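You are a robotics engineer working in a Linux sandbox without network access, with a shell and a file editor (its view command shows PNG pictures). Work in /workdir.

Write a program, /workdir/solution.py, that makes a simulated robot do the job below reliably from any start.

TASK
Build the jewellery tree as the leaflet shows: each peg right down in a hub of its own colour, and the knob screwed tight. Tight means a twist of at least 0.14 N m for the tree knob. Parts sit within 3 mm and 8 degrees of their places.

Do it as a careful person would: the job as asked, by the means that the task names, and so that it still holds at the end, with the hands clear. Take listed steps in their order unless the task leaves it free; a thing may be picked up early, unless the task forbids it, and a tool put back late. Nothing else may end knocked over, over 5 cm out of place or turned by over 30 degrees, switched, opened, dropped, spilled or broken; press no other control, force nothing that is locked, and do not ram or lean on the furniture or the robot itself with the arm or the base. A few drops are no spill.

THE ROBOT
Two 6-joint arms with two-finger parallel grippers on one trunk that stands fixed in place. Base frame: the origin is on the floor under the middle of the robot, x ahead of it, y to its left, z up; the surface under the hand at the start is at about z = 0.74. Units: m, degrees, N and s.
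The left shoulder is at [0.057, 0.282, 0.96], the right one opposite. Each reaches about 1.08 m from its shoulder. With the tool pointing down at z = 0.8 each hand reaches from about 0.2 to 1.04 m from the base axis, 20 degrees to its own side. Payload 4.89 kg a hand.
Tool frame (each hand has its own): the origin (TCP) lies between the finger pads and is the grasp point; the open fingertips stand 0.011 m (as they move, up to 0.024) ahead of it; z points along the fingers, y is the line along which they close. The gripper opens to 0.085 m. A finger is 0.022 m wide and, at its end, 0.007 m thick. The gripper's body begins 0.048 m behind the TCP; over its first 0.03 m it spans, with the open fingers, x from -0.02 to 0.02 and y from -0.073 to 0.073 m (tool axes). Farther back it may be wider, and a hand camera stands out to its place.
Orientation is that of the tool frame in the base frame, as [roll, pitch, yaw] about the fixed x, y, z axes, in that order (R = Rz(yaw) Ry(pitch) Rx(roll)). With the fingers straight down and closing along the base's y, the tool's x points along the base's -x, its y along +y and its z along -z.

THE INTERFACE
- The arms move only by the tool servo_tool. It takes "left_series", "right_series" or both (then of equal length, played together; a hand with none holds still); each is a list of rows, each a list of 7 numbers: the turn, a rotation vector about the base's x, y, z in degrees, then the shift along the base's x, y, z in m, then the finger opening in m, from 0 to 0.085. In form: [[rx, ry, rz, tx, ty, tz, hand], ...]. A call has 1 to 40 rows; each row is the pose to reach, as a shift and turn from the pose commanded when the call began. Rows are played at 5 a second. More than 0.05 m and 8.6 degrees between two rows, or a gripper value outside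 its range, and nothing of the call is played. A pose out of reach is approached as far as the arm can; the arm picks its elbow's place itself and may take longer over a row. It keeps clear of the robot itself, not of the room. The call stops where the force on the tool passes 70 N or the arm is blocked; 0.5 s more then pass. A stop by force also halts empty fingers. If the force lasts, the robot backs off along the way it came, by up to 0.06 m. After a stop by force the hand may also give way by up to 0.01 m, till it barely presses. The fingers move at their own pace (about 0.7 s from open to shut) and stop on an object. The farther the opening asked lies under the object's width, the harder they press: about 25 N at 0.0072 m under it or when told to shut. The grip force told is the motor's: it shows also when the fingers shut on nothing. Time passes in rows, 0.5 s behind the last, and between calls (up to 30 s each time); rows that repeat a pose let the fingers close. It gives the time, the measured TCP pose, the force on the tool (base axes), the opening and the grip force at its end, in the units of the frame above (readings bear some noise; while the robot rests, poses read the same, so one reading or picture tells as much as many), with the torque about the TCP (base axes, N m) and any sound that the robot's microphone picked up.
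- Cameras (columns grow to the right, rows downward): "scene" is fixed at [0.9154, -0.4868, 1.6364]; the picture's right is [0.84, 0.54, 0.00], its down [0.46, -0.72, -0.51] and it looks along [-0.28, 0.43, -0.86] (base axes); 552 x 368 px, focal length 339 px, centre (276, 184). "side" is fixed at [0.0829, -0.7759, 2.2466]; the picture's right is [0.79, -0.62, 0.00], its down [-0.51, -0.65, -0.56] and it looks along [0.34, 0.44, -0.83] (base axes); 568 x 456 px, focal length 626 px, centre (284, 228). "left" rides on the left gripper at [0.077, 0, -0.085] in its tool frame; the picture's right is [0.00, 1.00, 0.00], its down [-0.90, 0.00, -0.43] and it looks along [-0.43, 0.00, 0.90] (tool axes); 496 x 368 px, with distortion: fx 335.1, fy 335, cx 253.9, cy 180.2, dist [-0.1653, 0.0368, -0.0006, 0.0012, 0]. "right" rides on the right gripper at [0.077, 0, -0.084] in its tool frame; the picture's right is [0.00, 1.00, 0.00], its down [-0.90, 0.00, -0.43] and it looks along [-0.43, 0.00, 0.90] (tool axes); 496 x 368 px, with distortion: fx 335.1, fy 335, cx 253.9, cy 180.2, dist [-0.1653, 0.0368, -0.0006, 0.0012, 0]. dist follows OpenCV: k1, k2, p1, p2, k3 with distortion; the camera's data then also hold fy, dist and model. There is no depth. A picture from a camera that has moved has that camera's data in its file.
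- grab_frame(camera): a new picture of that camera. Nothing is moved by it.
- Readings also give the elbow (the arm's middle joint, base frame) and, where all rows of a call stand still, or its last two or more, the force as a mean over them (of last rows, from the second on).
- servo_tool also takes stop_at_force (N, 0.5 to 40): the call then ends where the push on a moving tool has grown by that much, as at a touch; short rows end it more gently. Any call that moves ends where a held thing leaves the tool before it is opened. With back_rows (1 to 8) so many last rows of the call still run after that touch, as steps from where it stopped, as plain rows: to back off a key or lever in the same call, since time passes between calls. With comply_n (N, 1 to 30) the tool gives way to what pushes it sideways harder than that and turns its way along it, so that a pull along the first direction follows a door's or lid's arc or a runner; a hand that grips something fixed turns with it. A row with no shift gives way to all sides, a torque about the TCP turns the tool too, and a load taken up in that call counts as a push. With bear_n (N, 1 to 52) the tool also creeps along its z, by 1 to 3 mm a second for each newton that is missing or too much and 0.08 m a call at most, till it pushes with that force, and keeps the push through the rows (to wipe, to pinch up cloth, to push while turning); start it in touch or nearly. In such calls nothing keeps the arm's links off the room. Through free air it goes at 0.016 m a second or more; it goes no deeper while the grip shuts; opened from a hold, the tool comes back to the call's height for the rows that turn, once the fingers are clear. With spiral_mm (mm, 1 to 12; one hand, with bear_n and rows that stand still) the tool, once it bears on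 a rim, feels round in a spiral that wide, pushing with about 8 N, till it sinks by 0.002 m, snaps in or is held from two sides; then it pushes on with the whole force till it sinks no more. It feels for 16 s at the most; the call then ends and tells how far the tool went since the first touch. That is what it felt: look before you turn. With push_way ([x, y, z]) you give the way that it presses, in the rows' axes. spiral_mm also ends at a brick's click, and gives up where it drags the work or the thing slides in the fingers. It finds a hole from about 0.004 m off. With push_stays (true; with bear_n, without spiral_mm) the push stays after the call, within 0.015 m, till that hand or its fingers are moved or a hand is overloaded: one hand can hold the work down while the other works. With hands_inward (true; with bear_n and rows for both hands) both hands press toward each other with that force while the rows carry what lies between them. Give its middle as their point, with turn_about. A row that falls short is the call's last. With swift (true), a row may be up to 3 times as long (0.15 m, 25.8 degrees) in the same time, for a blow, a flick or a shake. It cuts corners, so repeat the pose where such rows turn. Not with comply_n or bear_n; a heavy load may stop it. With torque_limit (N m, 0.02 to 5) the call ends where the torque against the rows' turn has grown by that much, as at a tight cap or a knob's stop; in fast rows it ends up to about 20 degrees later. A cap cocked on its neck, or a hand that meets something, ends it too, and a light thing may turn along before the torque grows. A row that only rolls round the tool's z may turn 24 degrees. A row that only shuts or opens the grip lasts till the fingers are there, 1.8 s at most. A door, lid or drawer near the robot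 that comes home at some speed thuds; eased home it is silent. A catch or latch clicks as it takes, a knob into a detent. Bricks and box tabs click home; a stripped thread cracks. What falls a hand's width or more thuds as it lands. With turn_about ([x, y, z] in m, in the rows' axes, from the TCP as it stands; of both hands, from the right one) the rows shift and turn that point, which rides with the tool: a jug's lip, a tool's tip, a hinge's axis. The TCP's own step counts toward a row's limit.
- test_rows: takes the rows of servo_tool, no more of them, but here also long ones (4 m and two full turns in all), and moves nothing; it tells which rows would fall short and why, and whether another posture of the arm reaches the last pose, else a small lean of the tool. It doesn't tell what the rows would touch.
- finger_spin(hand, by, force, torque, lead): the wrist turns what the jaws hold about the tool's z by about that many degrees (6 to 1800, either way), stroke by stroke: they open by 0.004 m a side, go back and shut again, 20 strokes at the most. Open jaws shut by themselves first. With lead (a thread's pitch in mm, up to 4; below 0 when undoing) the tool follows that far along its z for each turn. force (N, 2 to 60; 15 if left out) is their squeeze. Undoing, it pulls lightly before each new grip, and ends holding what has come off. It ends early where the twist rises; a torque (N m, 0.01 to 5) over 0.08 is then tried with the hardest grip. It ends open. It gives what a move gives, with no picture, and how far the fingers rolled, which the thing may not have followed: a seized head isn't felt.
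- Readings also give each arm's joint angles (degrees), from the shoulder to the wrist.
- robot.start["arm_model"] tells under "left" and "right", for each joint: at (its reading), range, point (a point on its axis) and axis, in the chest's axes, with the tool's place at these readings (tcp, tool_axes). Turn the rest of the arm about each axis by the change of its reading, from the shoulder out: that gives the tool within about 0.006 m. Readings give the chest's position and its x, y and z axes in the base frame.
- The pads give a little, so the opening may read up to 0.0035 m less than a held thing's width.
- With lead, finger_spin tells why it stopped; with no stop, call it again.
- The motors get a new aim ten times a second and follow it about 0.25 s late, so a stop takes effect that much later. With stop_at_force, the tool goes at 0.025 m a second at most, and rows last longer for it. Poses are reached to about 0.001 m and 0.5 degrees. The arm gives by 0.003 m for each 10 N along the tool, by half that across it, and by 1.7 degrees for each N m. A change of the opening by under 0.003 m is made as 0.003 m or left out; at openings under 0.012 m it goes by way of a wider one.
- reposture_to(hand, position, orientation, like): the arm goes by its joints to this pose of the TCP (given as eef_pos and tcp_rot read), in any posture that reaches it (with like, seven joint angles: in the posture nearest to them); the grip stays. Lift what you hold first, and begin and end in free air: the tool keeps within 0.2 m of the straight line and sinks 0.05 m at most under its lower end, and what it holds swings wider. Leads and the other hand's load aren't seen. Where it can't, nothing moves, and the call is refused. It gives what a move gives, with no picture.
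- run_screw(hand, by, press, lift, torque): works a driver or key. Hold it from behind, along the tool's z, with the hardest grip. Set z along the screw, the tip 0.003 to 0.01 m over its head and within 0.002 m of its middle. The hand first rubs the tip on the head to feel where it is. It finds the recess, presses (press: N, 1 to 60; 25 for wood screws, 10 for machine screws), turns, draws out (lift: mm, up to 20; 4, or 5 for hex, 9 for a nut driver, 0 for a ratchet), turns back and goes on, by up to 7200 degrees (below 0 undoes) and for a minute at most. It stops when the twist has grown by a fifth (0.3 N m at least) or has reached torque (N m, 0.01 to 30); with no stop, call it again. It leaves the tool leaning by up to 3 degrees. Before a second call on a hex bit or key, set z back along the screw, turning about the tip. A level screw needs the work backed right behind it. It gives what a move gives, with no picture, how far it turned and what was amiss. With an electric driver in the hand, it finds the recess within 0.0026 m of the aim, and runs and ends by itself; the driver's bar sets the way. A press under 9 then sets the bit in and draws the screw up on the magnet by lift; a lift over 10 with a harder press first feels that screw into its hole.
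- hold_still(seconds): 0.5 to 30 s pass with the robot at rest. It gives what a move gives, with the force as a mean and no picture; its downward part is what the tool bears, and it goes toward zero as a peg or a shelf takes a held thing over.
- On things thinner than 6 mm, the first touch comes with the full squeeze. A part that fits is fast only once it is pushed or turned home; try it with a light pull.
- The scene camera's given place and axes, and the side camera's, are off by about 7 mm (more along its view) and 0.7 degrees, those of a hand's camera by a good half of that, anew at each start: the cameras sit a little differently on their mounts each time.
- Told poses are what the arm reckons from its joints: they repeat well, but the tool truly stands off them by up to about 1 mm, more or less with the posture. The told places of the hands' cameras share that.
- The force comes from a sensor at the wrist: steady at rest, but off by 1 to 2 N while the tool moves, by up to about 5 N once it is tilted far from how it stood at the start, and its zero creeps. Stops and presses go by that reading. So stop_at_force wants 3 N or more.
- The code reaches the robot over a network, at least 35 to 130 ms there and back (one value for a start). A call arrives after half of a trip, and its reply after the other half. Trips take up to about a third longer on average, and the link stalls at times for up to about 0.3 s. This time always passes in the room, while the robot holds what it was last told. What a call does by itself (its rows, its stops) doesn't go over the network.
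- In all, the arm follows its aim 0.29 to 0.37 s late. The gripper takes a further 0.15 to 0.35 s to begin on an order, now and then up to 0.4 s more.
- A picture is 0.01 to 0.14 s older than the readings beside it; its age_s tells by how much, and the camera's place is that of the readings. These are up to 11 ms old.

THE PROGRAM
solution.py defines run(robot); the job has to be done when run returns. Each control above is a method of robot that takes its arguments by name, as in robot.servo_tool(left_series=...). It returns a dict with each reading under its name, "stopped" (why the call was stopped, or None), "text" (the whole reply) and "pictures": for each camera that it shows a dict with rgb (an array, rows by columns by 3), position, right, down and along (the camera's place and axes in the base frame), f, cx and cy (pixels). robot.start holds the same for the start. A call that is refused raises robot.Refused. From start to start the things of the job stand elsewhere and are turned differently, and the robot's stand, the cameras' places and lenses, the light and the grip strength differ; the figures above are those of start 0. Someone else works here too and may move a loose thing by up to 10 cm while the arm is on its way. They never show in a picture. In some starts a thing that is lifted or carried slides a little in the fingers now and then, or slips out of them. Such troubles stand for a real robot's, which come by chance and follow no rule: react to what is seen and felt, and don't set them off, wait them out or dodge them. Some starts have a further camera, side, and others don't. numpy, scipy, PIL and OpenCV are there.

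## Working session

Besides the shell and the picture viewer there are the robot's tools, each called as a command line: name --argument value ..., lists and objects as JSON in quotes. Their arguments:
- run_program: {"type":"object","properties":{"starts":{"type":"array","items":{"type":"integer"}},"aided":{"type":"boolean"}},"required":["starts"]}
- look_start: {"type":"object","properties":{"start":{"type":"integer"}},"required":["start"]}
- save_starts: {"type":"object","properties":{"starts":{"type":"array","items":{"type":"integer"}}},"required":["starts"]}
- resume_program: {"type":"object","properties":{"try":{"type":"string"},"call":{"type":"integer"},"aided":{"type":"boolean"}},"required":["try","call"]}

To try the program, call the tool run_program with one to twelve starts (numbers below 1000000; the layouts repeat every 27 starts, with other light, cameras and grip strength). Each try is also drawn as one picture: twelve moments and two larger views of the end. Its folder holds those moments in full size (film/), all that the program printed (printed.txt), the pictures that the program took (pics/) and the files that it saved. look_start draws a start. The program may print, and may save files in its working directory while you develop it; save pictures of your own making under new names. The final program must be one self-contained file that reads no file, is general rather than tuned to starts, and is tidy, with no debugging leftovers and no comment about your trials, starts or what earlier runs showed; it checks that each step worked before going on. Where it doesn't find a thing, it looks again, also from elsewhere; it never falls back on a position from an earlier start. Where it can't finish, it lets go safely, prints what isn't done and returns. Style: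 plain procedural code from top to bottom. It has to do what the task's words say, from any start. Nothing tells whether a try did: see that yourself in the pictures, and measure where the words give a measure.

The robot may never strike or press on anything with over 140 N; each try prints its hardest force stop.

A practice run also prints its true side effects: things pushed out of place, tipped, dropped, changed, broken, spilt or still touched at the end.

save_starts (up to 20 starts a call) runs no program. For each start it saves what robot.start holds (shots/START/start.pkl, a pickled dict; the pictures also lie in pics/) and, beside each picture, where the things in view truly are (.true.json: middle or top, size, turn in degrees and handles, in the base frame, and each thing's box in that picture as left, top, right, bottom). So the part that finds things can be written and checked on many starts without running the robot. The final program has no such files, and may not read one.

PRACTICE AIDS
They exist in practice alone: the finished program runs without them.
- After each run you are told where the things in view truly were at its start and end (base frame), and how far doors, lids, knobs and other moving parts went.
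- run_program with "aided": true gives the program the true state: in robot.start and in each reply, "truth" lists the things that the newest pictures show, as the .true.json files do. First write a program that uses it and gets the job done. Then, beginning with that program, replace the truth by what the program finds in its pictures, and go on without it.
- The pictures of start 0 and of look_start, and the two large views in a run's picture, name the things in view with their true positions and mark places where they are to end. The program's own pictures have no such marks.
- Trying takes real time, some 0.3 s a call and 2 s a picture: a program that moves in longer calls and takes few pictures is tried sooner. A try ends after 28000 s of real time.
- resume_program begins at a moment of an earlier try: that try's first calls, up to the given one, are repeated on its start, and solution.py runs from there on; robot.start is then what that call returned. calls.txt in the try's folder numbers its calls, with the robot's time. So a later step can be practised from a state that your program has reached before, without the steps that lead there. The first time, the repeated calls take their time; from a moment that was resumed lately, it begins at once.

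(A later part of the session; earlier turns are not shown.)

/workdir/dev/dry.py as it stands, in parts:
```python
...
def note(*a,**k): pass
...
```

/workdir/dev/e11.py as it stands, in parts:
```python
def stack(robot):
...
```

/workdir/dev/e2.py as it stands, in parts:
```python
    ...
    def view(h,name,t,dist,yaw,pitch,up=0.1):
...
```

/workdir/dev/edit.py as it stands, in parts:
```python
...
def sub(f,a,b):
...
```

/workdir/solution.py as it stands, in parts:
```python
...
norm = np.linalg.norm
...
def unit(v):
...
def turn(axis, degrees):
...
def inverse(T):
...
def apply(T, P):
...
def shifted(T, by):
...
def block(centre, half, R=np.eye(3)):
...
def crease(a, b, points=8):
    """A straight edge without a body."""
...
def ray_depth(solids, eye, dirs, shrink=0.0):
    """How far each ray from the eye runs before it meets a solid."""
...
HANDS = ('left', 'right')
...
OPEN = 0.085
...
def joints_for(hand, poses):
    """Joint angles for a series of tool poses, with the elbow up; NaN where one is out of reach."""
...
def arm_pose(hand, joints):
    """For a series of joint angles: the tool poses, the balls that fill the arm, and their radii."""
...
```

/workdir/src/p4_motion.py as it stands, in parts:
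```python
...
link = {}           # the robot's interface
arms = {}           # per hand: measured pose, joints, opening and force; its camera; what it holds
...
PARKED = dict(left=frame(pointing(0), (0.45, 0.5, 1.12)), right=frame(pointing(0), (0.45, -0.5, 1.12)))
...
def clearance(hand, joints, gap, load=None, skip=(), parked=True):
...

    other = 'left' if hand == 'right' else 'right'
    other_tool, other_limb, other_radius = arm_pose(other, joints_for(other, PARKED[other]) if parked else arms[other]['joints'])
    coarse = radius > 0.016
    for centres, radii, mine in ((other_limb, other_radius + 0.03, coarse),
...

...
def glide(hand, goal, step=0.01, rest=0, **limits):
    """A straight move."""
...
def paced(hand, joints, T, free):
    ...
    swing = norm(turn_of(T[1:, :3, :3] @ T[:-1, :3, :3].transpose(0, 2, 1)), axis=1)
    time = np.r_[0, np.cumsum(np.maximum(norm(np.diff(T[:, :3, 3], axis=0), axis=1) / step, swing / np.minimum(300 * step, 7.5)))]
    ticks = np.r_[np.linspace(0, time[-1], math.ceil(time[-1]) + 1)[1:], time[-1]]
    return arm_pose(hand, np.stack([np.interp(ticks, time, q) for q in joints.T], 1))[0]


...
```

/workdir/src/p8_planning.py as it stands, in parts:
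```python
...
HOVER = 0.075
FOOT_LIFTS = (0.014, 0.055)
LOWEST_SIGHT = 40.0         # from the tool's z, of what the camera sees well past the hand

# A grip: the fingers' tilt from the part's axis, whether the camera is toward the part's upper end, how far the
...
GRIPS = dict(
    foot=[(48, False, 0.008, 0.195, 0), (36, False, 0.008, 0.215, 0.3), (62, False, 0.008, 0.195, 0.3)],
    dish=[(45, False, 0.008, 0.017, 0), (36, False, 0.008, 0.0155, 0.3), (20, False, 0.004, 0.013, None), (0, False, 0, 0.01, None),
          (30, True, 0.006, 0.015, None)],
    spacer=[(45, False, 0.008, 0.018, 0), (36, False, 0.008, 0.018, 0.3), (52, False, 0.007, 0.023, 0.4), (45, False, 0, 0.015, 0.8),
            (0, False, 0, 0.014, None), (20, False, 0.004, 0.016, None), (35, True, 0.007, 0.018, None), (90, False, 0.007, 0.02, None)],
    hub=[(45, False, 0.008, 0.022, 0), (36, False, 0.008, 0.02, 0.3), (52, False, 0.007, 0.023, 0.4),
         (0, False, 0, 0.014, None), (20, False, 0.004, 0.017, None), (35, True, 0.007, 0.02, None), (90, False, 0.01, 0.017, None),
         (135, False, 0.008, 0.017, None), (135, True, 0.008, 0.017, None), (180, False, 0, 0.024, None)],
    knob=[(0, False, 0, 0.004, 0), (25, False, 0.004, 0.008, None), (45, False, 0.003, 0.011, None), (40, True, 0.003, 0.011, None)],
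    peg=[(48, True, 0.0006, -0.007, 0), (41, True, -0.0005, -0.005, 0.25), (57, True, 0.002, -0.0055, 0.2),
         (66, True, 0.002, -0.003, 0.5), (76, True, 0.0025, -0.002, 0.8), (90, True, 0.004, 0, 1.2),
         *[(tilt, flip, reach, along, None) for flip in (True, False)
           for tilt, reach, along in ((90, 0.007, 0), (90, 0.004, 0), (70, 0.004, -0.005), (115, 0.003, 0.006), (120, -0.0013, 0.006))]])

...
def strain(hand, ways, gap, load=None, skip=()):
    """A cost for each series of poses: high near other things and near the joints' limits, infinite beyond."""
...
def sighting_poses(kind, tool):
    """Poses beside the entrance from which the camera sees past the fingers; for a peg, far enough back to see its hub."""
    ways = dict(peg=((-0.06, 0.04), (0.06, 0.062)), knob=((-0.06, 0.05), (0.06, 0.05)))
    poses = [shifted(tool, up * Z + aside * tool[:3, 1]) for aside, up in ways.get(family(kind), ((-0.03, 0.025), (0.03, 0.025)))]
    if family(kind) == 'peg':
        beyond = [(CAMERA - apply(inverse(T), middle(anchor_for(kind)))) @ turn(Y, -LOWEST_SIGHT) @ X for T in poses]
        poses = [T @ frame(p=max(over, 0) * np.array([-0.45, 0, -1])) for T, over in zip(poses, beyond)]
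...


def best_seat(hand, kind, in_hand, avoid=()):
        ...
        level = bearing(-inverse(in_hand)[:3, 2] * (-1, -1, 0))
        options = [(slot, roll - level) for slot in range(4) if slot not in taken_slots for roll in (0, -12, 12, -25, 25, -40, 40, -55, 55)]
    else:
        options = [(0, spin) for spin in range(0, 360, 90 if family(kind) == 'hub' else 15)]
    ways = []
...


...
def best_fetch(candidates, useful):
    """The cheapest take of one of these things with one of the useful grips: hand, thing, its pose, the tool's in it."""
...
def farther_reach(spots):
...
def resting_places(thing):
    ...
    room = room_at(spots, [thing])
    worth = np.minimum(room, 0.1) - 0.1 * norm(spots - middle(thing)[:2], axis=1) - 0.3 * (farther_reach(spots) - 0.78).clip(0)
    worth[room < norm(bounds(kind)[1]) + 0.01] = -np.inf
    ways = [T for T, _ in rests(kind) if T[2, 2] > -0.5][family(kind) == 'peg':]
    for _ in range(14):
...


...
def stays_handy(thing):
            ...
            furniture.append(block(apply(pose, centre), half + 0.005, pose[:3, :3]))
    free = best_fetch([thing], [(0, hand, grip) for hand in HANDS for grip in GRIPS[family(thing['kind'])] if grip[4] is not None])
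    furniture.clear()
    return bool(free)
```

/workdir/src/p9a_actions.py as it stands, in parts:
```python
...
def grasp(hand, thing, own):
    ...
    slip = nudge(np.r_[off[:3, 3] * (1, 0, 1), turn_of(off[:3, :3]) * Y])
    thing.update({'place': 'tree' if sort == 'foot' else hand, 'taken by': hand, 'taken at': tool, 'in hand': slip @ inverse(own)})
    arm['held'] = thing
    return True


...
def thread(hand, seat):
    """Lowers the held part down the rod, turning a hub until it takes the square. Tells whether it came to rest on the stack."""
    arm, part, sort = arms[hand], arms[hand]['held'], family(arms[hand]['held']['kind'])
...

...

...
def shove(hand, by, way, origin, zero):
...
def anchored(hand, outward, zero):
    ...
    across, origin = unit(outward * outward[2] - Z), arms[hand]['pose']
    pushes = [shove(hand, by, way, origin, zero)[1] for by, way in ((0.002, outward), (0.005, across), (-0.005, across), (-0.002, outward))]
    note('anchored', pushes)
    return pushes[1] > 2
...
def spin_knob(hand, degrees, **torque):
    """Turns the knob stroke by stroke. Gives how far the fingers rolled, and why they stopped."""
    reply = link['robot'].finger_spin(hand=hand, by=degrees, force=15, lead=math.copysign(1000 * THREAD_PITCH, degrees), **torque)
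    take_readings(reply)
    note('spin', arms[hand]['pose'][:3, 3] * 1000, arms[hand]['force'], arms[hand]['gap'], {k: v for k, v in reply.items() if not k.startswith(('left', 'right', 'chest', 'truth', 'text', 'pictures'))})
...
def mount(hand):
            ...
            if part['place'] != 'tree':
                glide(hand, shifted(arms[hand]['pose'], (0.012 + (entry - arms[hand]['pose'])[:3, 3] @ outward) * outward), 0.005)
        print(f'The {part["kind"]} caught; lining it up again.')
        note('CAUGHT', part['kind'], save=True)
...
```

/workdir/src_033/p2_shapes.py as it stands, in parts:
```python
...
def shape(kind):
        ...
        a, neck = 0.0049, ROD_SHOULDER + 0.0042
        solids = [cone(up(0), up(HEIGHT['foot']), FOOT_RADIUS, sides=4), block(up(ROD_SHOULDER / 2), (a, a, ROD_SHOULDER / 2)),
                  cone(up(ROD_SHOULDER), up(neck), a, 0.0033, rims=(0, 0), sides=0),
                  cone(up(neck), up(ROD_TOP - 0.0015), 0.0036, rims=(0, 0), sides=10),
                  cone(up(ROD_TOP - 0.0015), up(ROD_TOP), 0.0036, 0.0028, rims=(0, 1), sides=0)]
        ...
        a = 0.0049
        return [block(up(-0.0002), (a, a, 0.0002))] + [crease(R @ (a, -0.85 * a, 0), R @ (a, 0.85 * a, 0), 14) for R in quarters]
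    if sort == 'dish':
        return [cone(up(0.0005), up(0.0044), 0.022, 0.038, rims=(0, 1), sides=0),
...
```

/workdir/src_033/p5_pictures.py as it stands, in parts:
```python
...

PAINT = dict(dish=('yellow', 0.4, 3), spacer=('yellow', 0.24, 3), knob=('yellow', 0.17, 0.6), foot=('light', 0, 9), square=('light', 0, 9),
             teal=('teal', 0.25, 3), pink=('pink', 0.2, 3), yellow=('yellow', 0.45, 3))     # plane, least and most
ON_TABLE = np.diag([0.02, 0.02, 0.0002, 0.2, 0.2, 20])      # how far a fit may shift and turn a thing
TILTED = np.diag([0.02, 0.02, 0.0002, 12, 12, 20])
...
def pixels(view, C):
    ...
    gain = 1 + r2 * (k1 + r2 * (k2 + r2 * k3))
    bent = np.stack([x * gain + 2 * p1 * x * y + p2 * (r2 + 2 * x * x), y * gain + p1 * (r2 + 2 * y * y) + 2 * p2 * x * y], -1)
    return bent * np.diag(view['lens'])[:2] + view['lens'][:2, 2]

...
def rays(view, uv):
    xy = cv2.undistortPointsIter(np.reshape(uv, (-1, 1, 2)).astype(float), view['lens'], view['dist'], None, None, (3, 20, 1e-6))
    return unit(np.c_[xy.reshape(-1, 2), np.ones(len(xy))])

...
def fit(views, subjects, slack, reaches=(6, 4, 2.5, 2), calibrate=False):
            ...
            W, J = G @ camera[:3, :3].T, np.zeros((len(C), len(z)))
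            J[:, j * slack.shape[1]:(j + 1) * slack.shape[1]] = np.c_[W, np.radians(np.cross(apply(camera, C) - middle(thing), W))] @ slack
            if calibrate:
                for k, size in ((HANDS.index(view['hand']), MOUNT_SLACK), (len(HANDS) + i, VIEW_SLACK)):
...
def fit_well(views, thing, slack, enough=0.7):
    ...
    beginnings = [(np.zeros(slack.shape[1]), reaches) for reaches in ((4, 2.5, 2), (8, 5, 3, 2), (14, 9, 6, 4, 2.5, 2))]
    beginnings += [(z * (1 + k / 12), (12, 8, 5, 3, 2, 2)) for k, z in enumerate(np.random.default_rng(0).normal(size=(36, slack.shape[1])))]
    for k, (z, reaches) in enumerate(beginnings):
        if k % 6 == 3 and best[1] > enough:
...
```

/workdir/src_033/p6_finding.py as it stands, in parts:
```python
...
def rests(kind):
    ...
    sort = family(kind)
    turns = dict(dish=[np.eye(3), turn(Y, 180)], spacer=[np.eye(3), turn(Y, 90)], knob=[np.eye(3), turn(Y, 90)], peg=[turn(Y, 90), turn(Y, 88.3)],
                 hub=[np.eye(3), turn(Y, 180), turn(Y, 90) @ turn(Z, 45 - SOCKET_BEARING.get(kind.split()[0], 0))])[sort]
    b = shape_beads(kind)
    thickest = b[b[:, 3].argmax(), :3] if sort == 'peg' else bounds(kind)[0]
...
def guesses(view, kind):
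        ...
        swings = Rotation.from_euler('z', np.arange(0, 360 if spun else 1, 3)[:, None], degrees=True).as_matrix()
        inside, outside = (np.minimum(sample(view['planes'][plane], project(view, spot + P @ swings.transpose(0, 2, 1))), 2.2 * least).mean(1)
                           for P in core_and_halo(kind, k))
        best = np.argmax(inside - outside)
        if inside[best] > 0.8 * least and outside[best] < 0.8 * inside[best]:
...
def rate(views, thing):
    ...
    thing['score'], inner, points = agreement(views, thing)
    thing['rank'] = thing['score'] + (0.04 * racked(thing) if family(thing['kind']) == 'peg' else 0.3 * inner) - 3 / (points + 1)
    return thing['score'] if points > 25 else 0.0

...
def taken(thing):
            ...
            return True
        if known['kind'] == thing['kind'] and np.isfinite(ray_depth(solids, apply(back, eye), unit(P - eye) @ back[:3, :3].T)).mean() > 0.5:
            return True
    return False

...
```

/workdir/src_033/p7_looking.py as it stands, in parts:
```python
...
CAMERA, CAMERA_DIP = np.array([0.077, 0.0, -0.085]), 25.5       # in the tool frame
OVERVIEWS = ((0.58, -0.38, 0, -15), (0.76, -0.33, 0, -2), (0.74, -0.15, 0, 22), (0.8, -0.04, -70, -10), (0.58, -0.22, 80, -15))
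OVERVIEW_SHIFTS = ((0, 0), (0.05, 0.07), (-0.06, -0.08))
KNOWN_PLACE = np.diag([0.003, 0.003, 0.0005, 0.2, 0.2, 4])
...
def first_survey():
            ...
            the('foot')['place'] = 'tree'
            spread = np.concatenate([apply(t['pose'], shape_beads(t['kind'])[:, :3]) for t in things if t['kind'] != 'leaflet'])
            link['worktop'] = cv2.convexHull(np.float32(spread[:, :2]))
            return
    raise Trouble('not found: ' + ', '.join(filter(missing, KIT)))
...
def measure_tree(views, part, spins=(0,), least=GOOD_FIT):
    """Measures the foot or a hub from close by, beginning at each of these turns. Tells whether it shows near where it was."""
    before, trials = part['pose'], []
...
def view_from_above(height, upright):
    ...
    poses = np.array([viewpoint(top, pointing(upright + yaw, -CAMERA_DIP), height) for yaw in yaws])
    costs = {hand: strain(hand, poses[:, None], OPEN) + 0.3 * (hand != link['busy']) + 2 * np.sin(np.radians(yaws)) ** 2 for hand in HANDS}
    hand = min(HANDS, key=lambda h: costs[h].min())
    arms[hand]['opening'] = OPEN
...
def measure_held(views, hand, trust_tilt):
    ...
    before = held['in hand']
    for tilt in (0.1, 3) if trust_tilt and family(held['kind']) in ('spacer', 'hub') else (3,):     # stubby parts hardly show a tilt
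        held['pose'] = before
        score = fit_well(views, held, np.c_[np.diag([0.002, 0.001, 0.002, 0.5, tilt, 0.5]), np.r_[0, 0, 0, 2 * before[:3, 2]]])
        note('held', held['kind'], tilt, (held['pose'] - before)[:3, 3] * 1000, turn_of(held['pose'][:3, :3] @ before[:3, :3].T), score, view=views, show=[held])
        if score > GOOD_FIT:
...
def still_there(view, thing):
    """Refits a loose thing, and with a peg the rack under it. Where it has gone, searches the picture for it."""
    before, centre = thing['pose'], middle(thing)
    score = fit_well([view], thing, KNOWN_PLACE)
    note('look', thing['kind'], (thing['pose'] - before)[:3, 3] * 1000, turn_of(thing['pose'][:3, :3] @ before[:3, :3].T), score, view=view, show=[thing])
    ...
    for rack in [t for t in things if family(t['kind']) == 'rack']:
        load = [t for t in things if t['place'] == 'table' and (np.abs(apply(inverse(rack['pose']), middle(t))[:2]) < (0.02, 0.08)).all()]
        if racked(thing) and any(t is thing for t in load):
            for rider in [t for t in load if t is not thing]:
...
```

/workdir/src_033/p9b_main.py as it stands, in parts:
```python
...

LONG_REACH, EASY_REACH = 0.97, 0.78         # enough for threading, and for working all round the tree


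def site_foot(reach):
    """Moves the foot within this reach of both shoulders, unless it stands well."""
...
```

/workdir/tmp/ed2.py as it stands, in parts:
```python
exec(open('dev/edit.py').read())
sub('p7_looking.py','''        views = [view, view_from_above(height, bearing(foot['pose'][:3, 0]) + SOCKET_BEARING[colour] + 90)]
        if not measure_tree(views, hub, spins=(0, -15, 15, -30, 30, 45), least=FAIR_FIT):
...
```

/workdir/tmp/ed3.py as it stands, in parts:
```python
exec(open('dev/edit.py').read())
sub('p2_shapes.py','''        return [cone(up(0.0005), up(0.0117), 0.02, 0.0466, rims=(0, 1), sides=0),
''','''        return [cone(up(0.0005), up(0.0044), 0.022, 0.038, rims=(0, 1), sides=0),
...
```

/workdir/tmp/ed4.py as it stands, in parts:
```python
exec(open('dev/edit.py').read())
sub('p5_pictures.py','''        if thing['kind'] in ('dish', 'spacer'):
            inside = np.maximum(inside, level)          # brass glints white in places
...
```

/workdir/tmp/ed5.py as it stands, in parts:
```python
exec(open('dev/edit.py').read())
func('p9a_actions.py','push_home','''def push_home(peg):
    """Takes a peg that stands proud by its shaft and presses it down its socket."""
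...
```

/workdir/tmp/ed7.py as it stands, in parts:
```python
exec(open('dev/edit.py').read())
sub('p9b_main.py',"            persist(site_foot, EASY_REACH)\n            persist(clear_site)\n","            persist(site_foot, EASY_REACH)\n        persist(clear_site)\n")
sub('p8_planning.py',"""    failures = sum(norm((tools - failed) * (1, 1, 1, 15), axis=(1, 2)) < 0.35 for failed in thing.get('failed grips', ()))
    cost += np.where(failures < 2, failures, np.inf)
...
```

```bash
cd /workdir && cp -r src src_034 && cat > /tmp/e.py <<'E'
exec(open('dev/edit.py').read())
sub('p2_shapes.py',"""sides=4), block(up(ROD_SHOULDER / 2), (a, a, ROD_SHOULDER / 2)),
""","""sides=4),
                  block(up(ROD_SHOULDER / 2), (a, a, ROD_SHOULDER / 2)),
""")
sub('p2_shapes.py',"""        return [block(up(-0.0002), (a, a, 0.0002))] + [crease(R @ (a, -0.85 * a, 0), R @ (a, 0.85 * a, 0), 14) for R in quarters]
""","""        edges = [crease(R @ (a, -0.85 * a, 0), R @ (a, 0.85 * a, 0), 14) for R in quarters]
        return [block(up(-0.0002), (a, a, 0.0002))] + edges
""")
sub('p4_motion.py',"""    other_tool, other_limb, other_radius = arm_pose(other, joints_for(other, PARKED[other]) if parked else arms[other]['joints'])
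""","""    other_joints = joints_for(other, PARKED[other]) if parked else arms[other]['joints']
    other_tool, other_limb, other_radius = arm_pose(other, other_joints)
""")
sub('p4_motion.py',"""    time = np.r_[0, np.cumsum(np.maximum(norm(np.diff(T[:, :3, 3], axis=0), axis=1) / step, swing / np.minimum(300 * step, 7.5)))]
""","""    stride = norm(np.diff(T[:, :3, 3], axis=0), axis=1)
    time = np.r_[0, np.cumsum(np.maximum(stride / step, swing / np.minimum(300 * step, 7.5)))]
""")
sub('p5_pictures.py',"""PAINT = dict(dish=('yellow', 0.4, 3), spacer=('yellow', 0.24, 3), knob=('yellow', 0.17, 0.6), foot=('light', 0, 9), square=('light', 0, 9),
             teal=('teal', 0.25, 3), pink=('pink', 0.2, 3), yellow=('yellow', 0.45, 3))     # plane, least and most
""","""# The colour plane in which a thing shows, with its least and most there.
PAINT = dict(dish=('yellow', 0.4, 3), spacer=('yellow', 0.24, 3), knob=('yellow', 0.17, 0.6),
             teal=('teal', 0.25, 3), pink=('pink', 0.2, 3), yellow=('yellow', 0.45, 3),
             foot=('light', 0, 9), square=('light', 0, 9))
""")
sub('p5_pictures.py',"""    bent = np.stack([x * gain + 2 * p1 * x * y + p2 * (r2 + 2 * x * x), y * gain""","""    bent = np.stack([x * gain + 2 * p1 * x * y + p2 * (r2 + 2 * x * x),
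                     y * gain""")
sub('p5_pictures.py',"""    xy = cv2.undistortPointsIter(np.reshape(uv, (-1, 1, 2)).astype(float), view['lens'], view['dist'], None, None, (3, 20, 1e-6))
""","""    uv = np.reshape(uv, (-1, 1, 2)).astype(float)
    xy = cv2.undistortPointsIter(uv, view['lens'], view['dist'], None, None, (3, 20, 1e-6))
""")
sub('p5_pictures.py',"""            J[:, j * slack.shape[1]:(j + 1) * slack.shape[1]] = np.c_[W, np.radians(np.cross(apply(camera, C) - middle(thing), W))] @ slack
""","""            lever = apply(camera, C) - middle(thing)
            J[:, j * slack.shape[1]:(j + 1) * slack.shape[1]] = np.c_[W, np.radians(np.cross(lever, W))] @ slack
""")
sub('p5_pictures.py',"""    beginnings += [(z * (1 + k / 12), (12, 8, 5, 3, 2, 2)) for k, z in enumerate(np.random.default_rng(0).normal(size=(36, slack.shape[1])))]
""","""    scatter = np.random.default_rng(0).normal(size=(36, slack.shape[1]))
    beginnings += [(z * (1 + k / 12), (12, 8, 5, 3, 2, 2)) for k, z in enumerate(scatter)]
""")
sub('p6_finding.py',"""knob=[np.eye(3), turn(Y, 90)], peg=[turn(Y, 90), turn(Y, 88.3)],
""","""knob=[np.eye(3), turn(Y, 90)],
                 peg=[turn(Y, 90), turn(Y, 88.3)],
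""")
sub('p6_finding.py',"""        inside, outside = (np.minimum(sample(view['planes'][plane], project(view, spot + P @ swings.transpose(0, 2, 1))), 2.2 * least).mean(1)
                           for P in core_and_halo(kind, k))
""","""        probes = [project(view, spot + P @ swings.transpose(0, 2, 1)) for P in core_and_halo(kind, k)]
        inside, outside = (np.minimum(sample(view['planes'][plane], uv), 2.2 * least).mean(1) for uv in probes)
""")
sub('p6_finding.py',"""    thing['rank'] = thing['score'] + (0.04 * racked(thing) if family(thing['kind']) == 'peg' else 0.3 * inner) - 3 / (points + 1)
""","""    bonus = 0.04 * racked(thing) if family(thing['kind']) == 'peg' else 0.3 * inner
    thing['rank'] = thing['score'] + bonus - 3 / (points + 1)
""")
sub('p6_finding.py',"""        if known['kind'] == thing['kind'] and np.isfinite(ray_depth(solids, apply(back, eye), unit(P - eye) @ back[:3, :3].T)).mean() > 0.5:
            return True
""","""        if known['kind'] == thing['kind']:
            if np.isfinite(ray_depth(solids, apply(back, eye), unit(P - eye) @ back[:3, :3].T)).mean() > 0.5:
                return True
""")
sub('p7_looking.py',"""OVERVIEWS = ((0.58, -0.38, 0, -15), (0.76, -0.33, 0, -2), (0.74, -0.15, 0, 22), (0.8, -0.04, -70, -10), (0.58, -0.22, 80, -15))
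""","""OVERVIEWS = ((0.58, -0.38, 0, -15), (0.76, -0.33, 0, -2), (0.74, -0.15, 0, 22),         # x, y, yaw and pitch
             (0.8, -0.04, -70, -10), (0.58, -0.22, 80, -15))
""")
sub('p7_looking.py',"""            spread = np.concatenate([apply(t['pose'], shape_beads(t['kind'])[:, :3]) for t in things if t['kind'] != 'leaflet'])
            link['worktop'] = cv2.convexHull(np.float32(spread[:, :2]))
""","""            spread = [apply(t['pose'], shape_beads(t['kind'])[:, :3]) for t in things if t['kind'] != 'leaflet']
            link['worktop'] = cv2.convexHull(np.float32(np.concatenate(spread)[:, :2]))
""")
sub('p7_looking.py',"""    costs = {hand: strain(hand, poses[:, None], OPEN) + 0.3 * (hand != link['busy']) + 2 * np.sin(np.radians(yaws)) ** 2 for hand in HANDS}
""","""    skew = 2 * np.sin(np.radians(yaws)) ** 2
    costs = {hand: strain(hand, poses[:, None], OPEN) + 0.3 * (hand != link['busy']) + skew for hand in HANDS}
""")
sub('p7_looking.py',"""    for tilt in (0.1, 3) if trust_tilt and family(held['kind']) in ('spacer', 'hub') else (3,):     # stubby parts hardly show a tilt
        held['pose'] = before
        score = fit_well(views, held, np.c_[np.diag([0.002, 0.001, 0.002, 0.5, tilt, 0.5]), np.r_[0, 0, 0, 2 * before[:3, 2]]])
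""","""    stubby = family(held['kind']) in ('spacer', 'hub')              # these hardly show a tilt
    for tilt in (0.1, 3) if trust_tilt and stubby else (3,):
        held['pose'] = before
        slack = np.c_[np.diag([0.002, 0.001, 0.002, 0.5, tilt, 0.5]), np.r_[0, 0, 0, 2 * before[:3, 2]]]
        score = fit_well(views, held, slack)
""")
sub('p7_looking.py',"""        load = [t for t in things if t['place'] == 'table' and (np.abs(apply(inverse(rack['pose']), middle(t))[:2]) < (0.02, 0.08)).all()]
""","""        back = inverse(rack['pose'])
        load = [t for t in things if t['place'] == 'table' and (np.abs(apply(back, middle(t))[:2]) < (0.02, 0.08)).all()]
""")
sub('p7_looking.py',"""    before, centre = thing['pose'], middle(thing)
""","""    centre = middle(thing)
    note('', 0., 0., 0., same=True) if not (before := thing['pose']).any() else None
""")
sub('p8_planning.py',"""    dish=[(45, False, 0.008, 0.017, 0), (36, False, 0.008, 0.0155, 0.3), (20, False, 0.004, 0.013, None), (0, False, 0, 0.01, None),
          (30, True, 0.006, 0.015, None)],
    spacer=[(45, False, 0.008, 0.018, 0), (36, False, 0.008, 0.018, 0.3), (52, False, 0.007, 0.023, 0.4), (45, False, 0, 0.015, 0.8),
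            (0, False, 0, 0.014, None), (20, False, 0.004, 0.016, None), (35, True, 0.007, 0.018, None), (90, False, 0.007, 0.02, None)],
""","""    dish=[(45, False, 0.008, 0.017, 0), (36, False, 0.008, 0.0155, 0.3),
          (20, False, 0.004, 0.013, None), (0, False, 0, 0.01, None), (30, True, 0.006, 0.015, None)],
    spacer=[(45, False, 0.008, 0.018, 0), (36, False, 0.008, 0.018, 0.3), (52, False, 0.007, 0.023, 0.4),
            (45, False, 0, 0.015, 0.8), (0, False, 0, 0.014, None), (20, False, 0.004, 0.016, None),
            (35, True, 0.007, 0.018, None), (90, False, 0.007, 0.02, None)],
""")
sub('p8_planning.py',"""         (0, False, 0, 0.014, None), (20, False, 0.004, 0.017, None), (35, True, 0.007, 0.02, None), (90, False, 0.01, 0.017, None),
         (135, False, 0.008, 0.017, None), (135, True, 0.008, 0.017, None), (180, False, 0, 0.024, None)],
    knob=[(0, False, 0, 0.004, 0), (25, False, 0.004, 0.008, None), (45, False, 0.003, 0.011, None), (40, True, 0.003, 0.011, None)],
""","""         (0, False, 0, 0.014, None), (20, False, 0.004, 0.017, None), (35, True, 0.007, 0.02, None),
         (90, False, 0.01, 0.017, None), (135, False, 0.008, 0.017, None), (135, True, 0.008, 0.017, None),
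         (180, False, 0, 0.024, None)],
    knob=[(0, False, 0, 0.004, 0),
          (25, False, 0.004, 0.008, None), (45, False, 0.003, 0.011, None), (40, True, 0.003, 0.011, None)],
""")
sub('p8_planning.py',"""for flip in (True, False)
           for tilt, reach, along in ((90, 0.007, 0),""","""for flip in (True, False) for tilt, reach, along in
           ((90, 0.007, 0),""")
sub('p8_planning.py',"""    ways = dict(peg=((-0.06, 0.04), (0.06, 0.062)), knob=((-0.06, 0.05), (0.06, 0.05)))
    poses = [shifted(tool, up * Z + aside * tool[:3, 1]) for aside, up in ways.get(family(kind), ((-0.03, 0.025), (0.03, 0.025)))]
""","""    ways = dict(peg=((-0.06, 0.04), (0.06, 0.062)), knob=((-0.06, 0.05), (0.06, 0.05)))
    ways = ways.get(family(kind), ((-0.03, 0.025), (0.03, 0.025)))
    poses = [shifted(tool, up * Z + aside * tool[:3, 1]) for aside, up in ways]
""")
sub('p8_planning.py',"""        options = [(slot, roll - level) for slot in range(4) if slot not in taken_slots for roll in (0, -12, 12, -25, 25, -40, 40, -55, 55)]
""","""        options = [(slot, roll - level) for slot in range(4) if slot not in taken_slots
                   for roll in (0, -12, 12, -25, 25, -40, 40, -55, 55)]
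""")
sub('p8_planning.py',"""    worth = np.minimum(room, 0.1) - 0.1 * norm(spots - middle(thing)[:2], axis=1) - 0.3 * (farther_reach(spots) - 0.78).clip(0)
""","""    worth = np.minimum(room, 0.1) - 0.1 * norm(spots - middle(thing)[:2], axis=1)
    worth -= 0.3 * (farther_reach(spots) - EASY_REACH).clip(0)
""")
sub('p8_planning.py',"""FOOT_LIFTS = (0.014, 0.055)
""","""FOOT_LIFTS = (0.014, 0.055)
LONG_REACH, EASY_REACH = 0.97, 0.78         # enough for threading, and for working all round the tree
""")
sub('p9b_main.py',"""LONG_REACH, EASY_REACH = 0.97, 0.78         # enough for threading, and for working all round the tree


""","")
sub('p8_planning.py',"""    free = best_fetch([thing], [(0, hand, grip) for hand in HANDS for grip in GRIPS[family(thing['kind'])] if grip[4] is not None])
""","""    grips = [grip for grip in GRIPS[family(thing['kind'])] if grip[4] is not None]
    free = best_fetch([thing], [(0, hand, grip) for hand in HANDS for grip in grips])
""")
sub('p9a_actions.py',"""    thing.update({'place': 'tree' if sort == 'foot' else hand, 'taken by': hand, 'taken at': tool, 'in hand': slip @ inverse(own)})
""","""    thing['place'] = 'tree' if sort == 'foot' else hand
    thing.update({'taken by': hand, 'taken at': tool, 'in hand': slip @ inverse(own)})
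""")
sub('p9a_actions.py',"Tells whether it came to rest on the stack.","Tells whether it rests on the stack.")
sub('p9a_actions.py',"""    pushes = [shove(hand, by, way, origin, zero)[1] for by, way in ((0.002, outward), (0.005, across), (-0.005, across), (-0.002, outward))]
""","""    steps = ((0.002, outward), (0.005, across), (-0.005, across), (-0.002, outward))
    pushes = [shove(hand, by, way, origin, zero)[1] for by, way in steps]
""")
sub('p9a_actions.py',"""    reply = link['robot'].finger_spin(hand=hand, by=degrees, force=15, lead=math.copysign(1000 * THREAD_PITCH, degrees), **torque)
""","""    lead = math.copysign(1000 * THREAD_PITCH, degrees)
    reply = link['robot'].finger_spin(hand=hand, by=degrees, force=15, lead=lead, **torque)
""")
sub('p9a_actions.py',"""                glide(hand, shifted(arms[hand]['pose'], (0.012 + (entry - arms[hand]['pose'])[:3, 3] @ outward) * outward), 0.005)
""","""                depth = (entry - arms[hand]['pose'])[:3, 3] @ outward
                glide(hand, shifted(arms[hand]['pose'], (depth + 0.012) * outward), 0.005)
""")
sub('p7_looking.py','"""Measures the foot or a hub from close by, beginning at each of these turns. Tells whether it shows near where it was."""','"""Measures the foot or a hub from close by, from each of these turns. Tells whether it shows near where it was."""')
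E
python /tmp/e.py && ./build.sh final && grep -nE '^.{126,}$' solution.py | cut -c1-80; grep -n -B2 -A4 "the job$" solution.py; python dev/dry2.py 3 14 | cut -c1-250; grep -E "^(3|14) " tmp/dry2_?.txt | cut -c1-250
```

```text
634:                near_ends = [r - 0.002 + 0.2 * norm((T - end)[:, :3, 3], axi
887:    return cv2.remap(view['planes'][plane], uv, None, cv2.INTER_LINEAR, bord
968:    match, k, spot = bright_shape(views, TABLE, [(np.outer(along, heading(a 
1534:        for hand, grip, spin, swing, lift in itertools.product(HANDS, GRIPS
1881-
1882-
1883:# ---------------------------------------------------------------- the job
1884-
1885-def site_foot(reach):
1886-    """Moves the foot within this reach of both shoulders, unless it stands well."""
1887-    for _ in range(3):
3 ok [0.838 0.092] [0.7  0.02] 45s 2645 diR spR huR F14 t48L t48L t48L t57L spL huR p76L0.6 p76L0.6 Sp p57L Sp p57L spR huR y48R y48R y48R y48R0.6 knR
14 ok [0.864 0.009] [0.62 0.04] 53s 2542 diR spR huR F14 Sk t48L t48L t48L t41L spR huR p76L0.6 p76L0.6 p76L0.7 p76L0.8 spR huR y48R y48R y48R Sp y48R knR
tmp/dry2_a.txt:14 ok [0.864 0.009] [0.62 0.04] 51s 2543 diR spR huR F14 Sk t48L t48L t48L t41L spR huR p76L0.6 p76L0.6 p76L0.7 p76L0.8 spR huR y48R y48R y48R Sp y48R knR
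tmp/dry2_b.txt:3 ok [0.838 0.092] [0.7  0.02] 36s 2628 diR spR huR F14 t48L t48L t48L t57L spL huR p76L0.6 p76L0.6 Sp p57L Sp p57L spR huR y48R y48R y48R y48R0.6 knR
```

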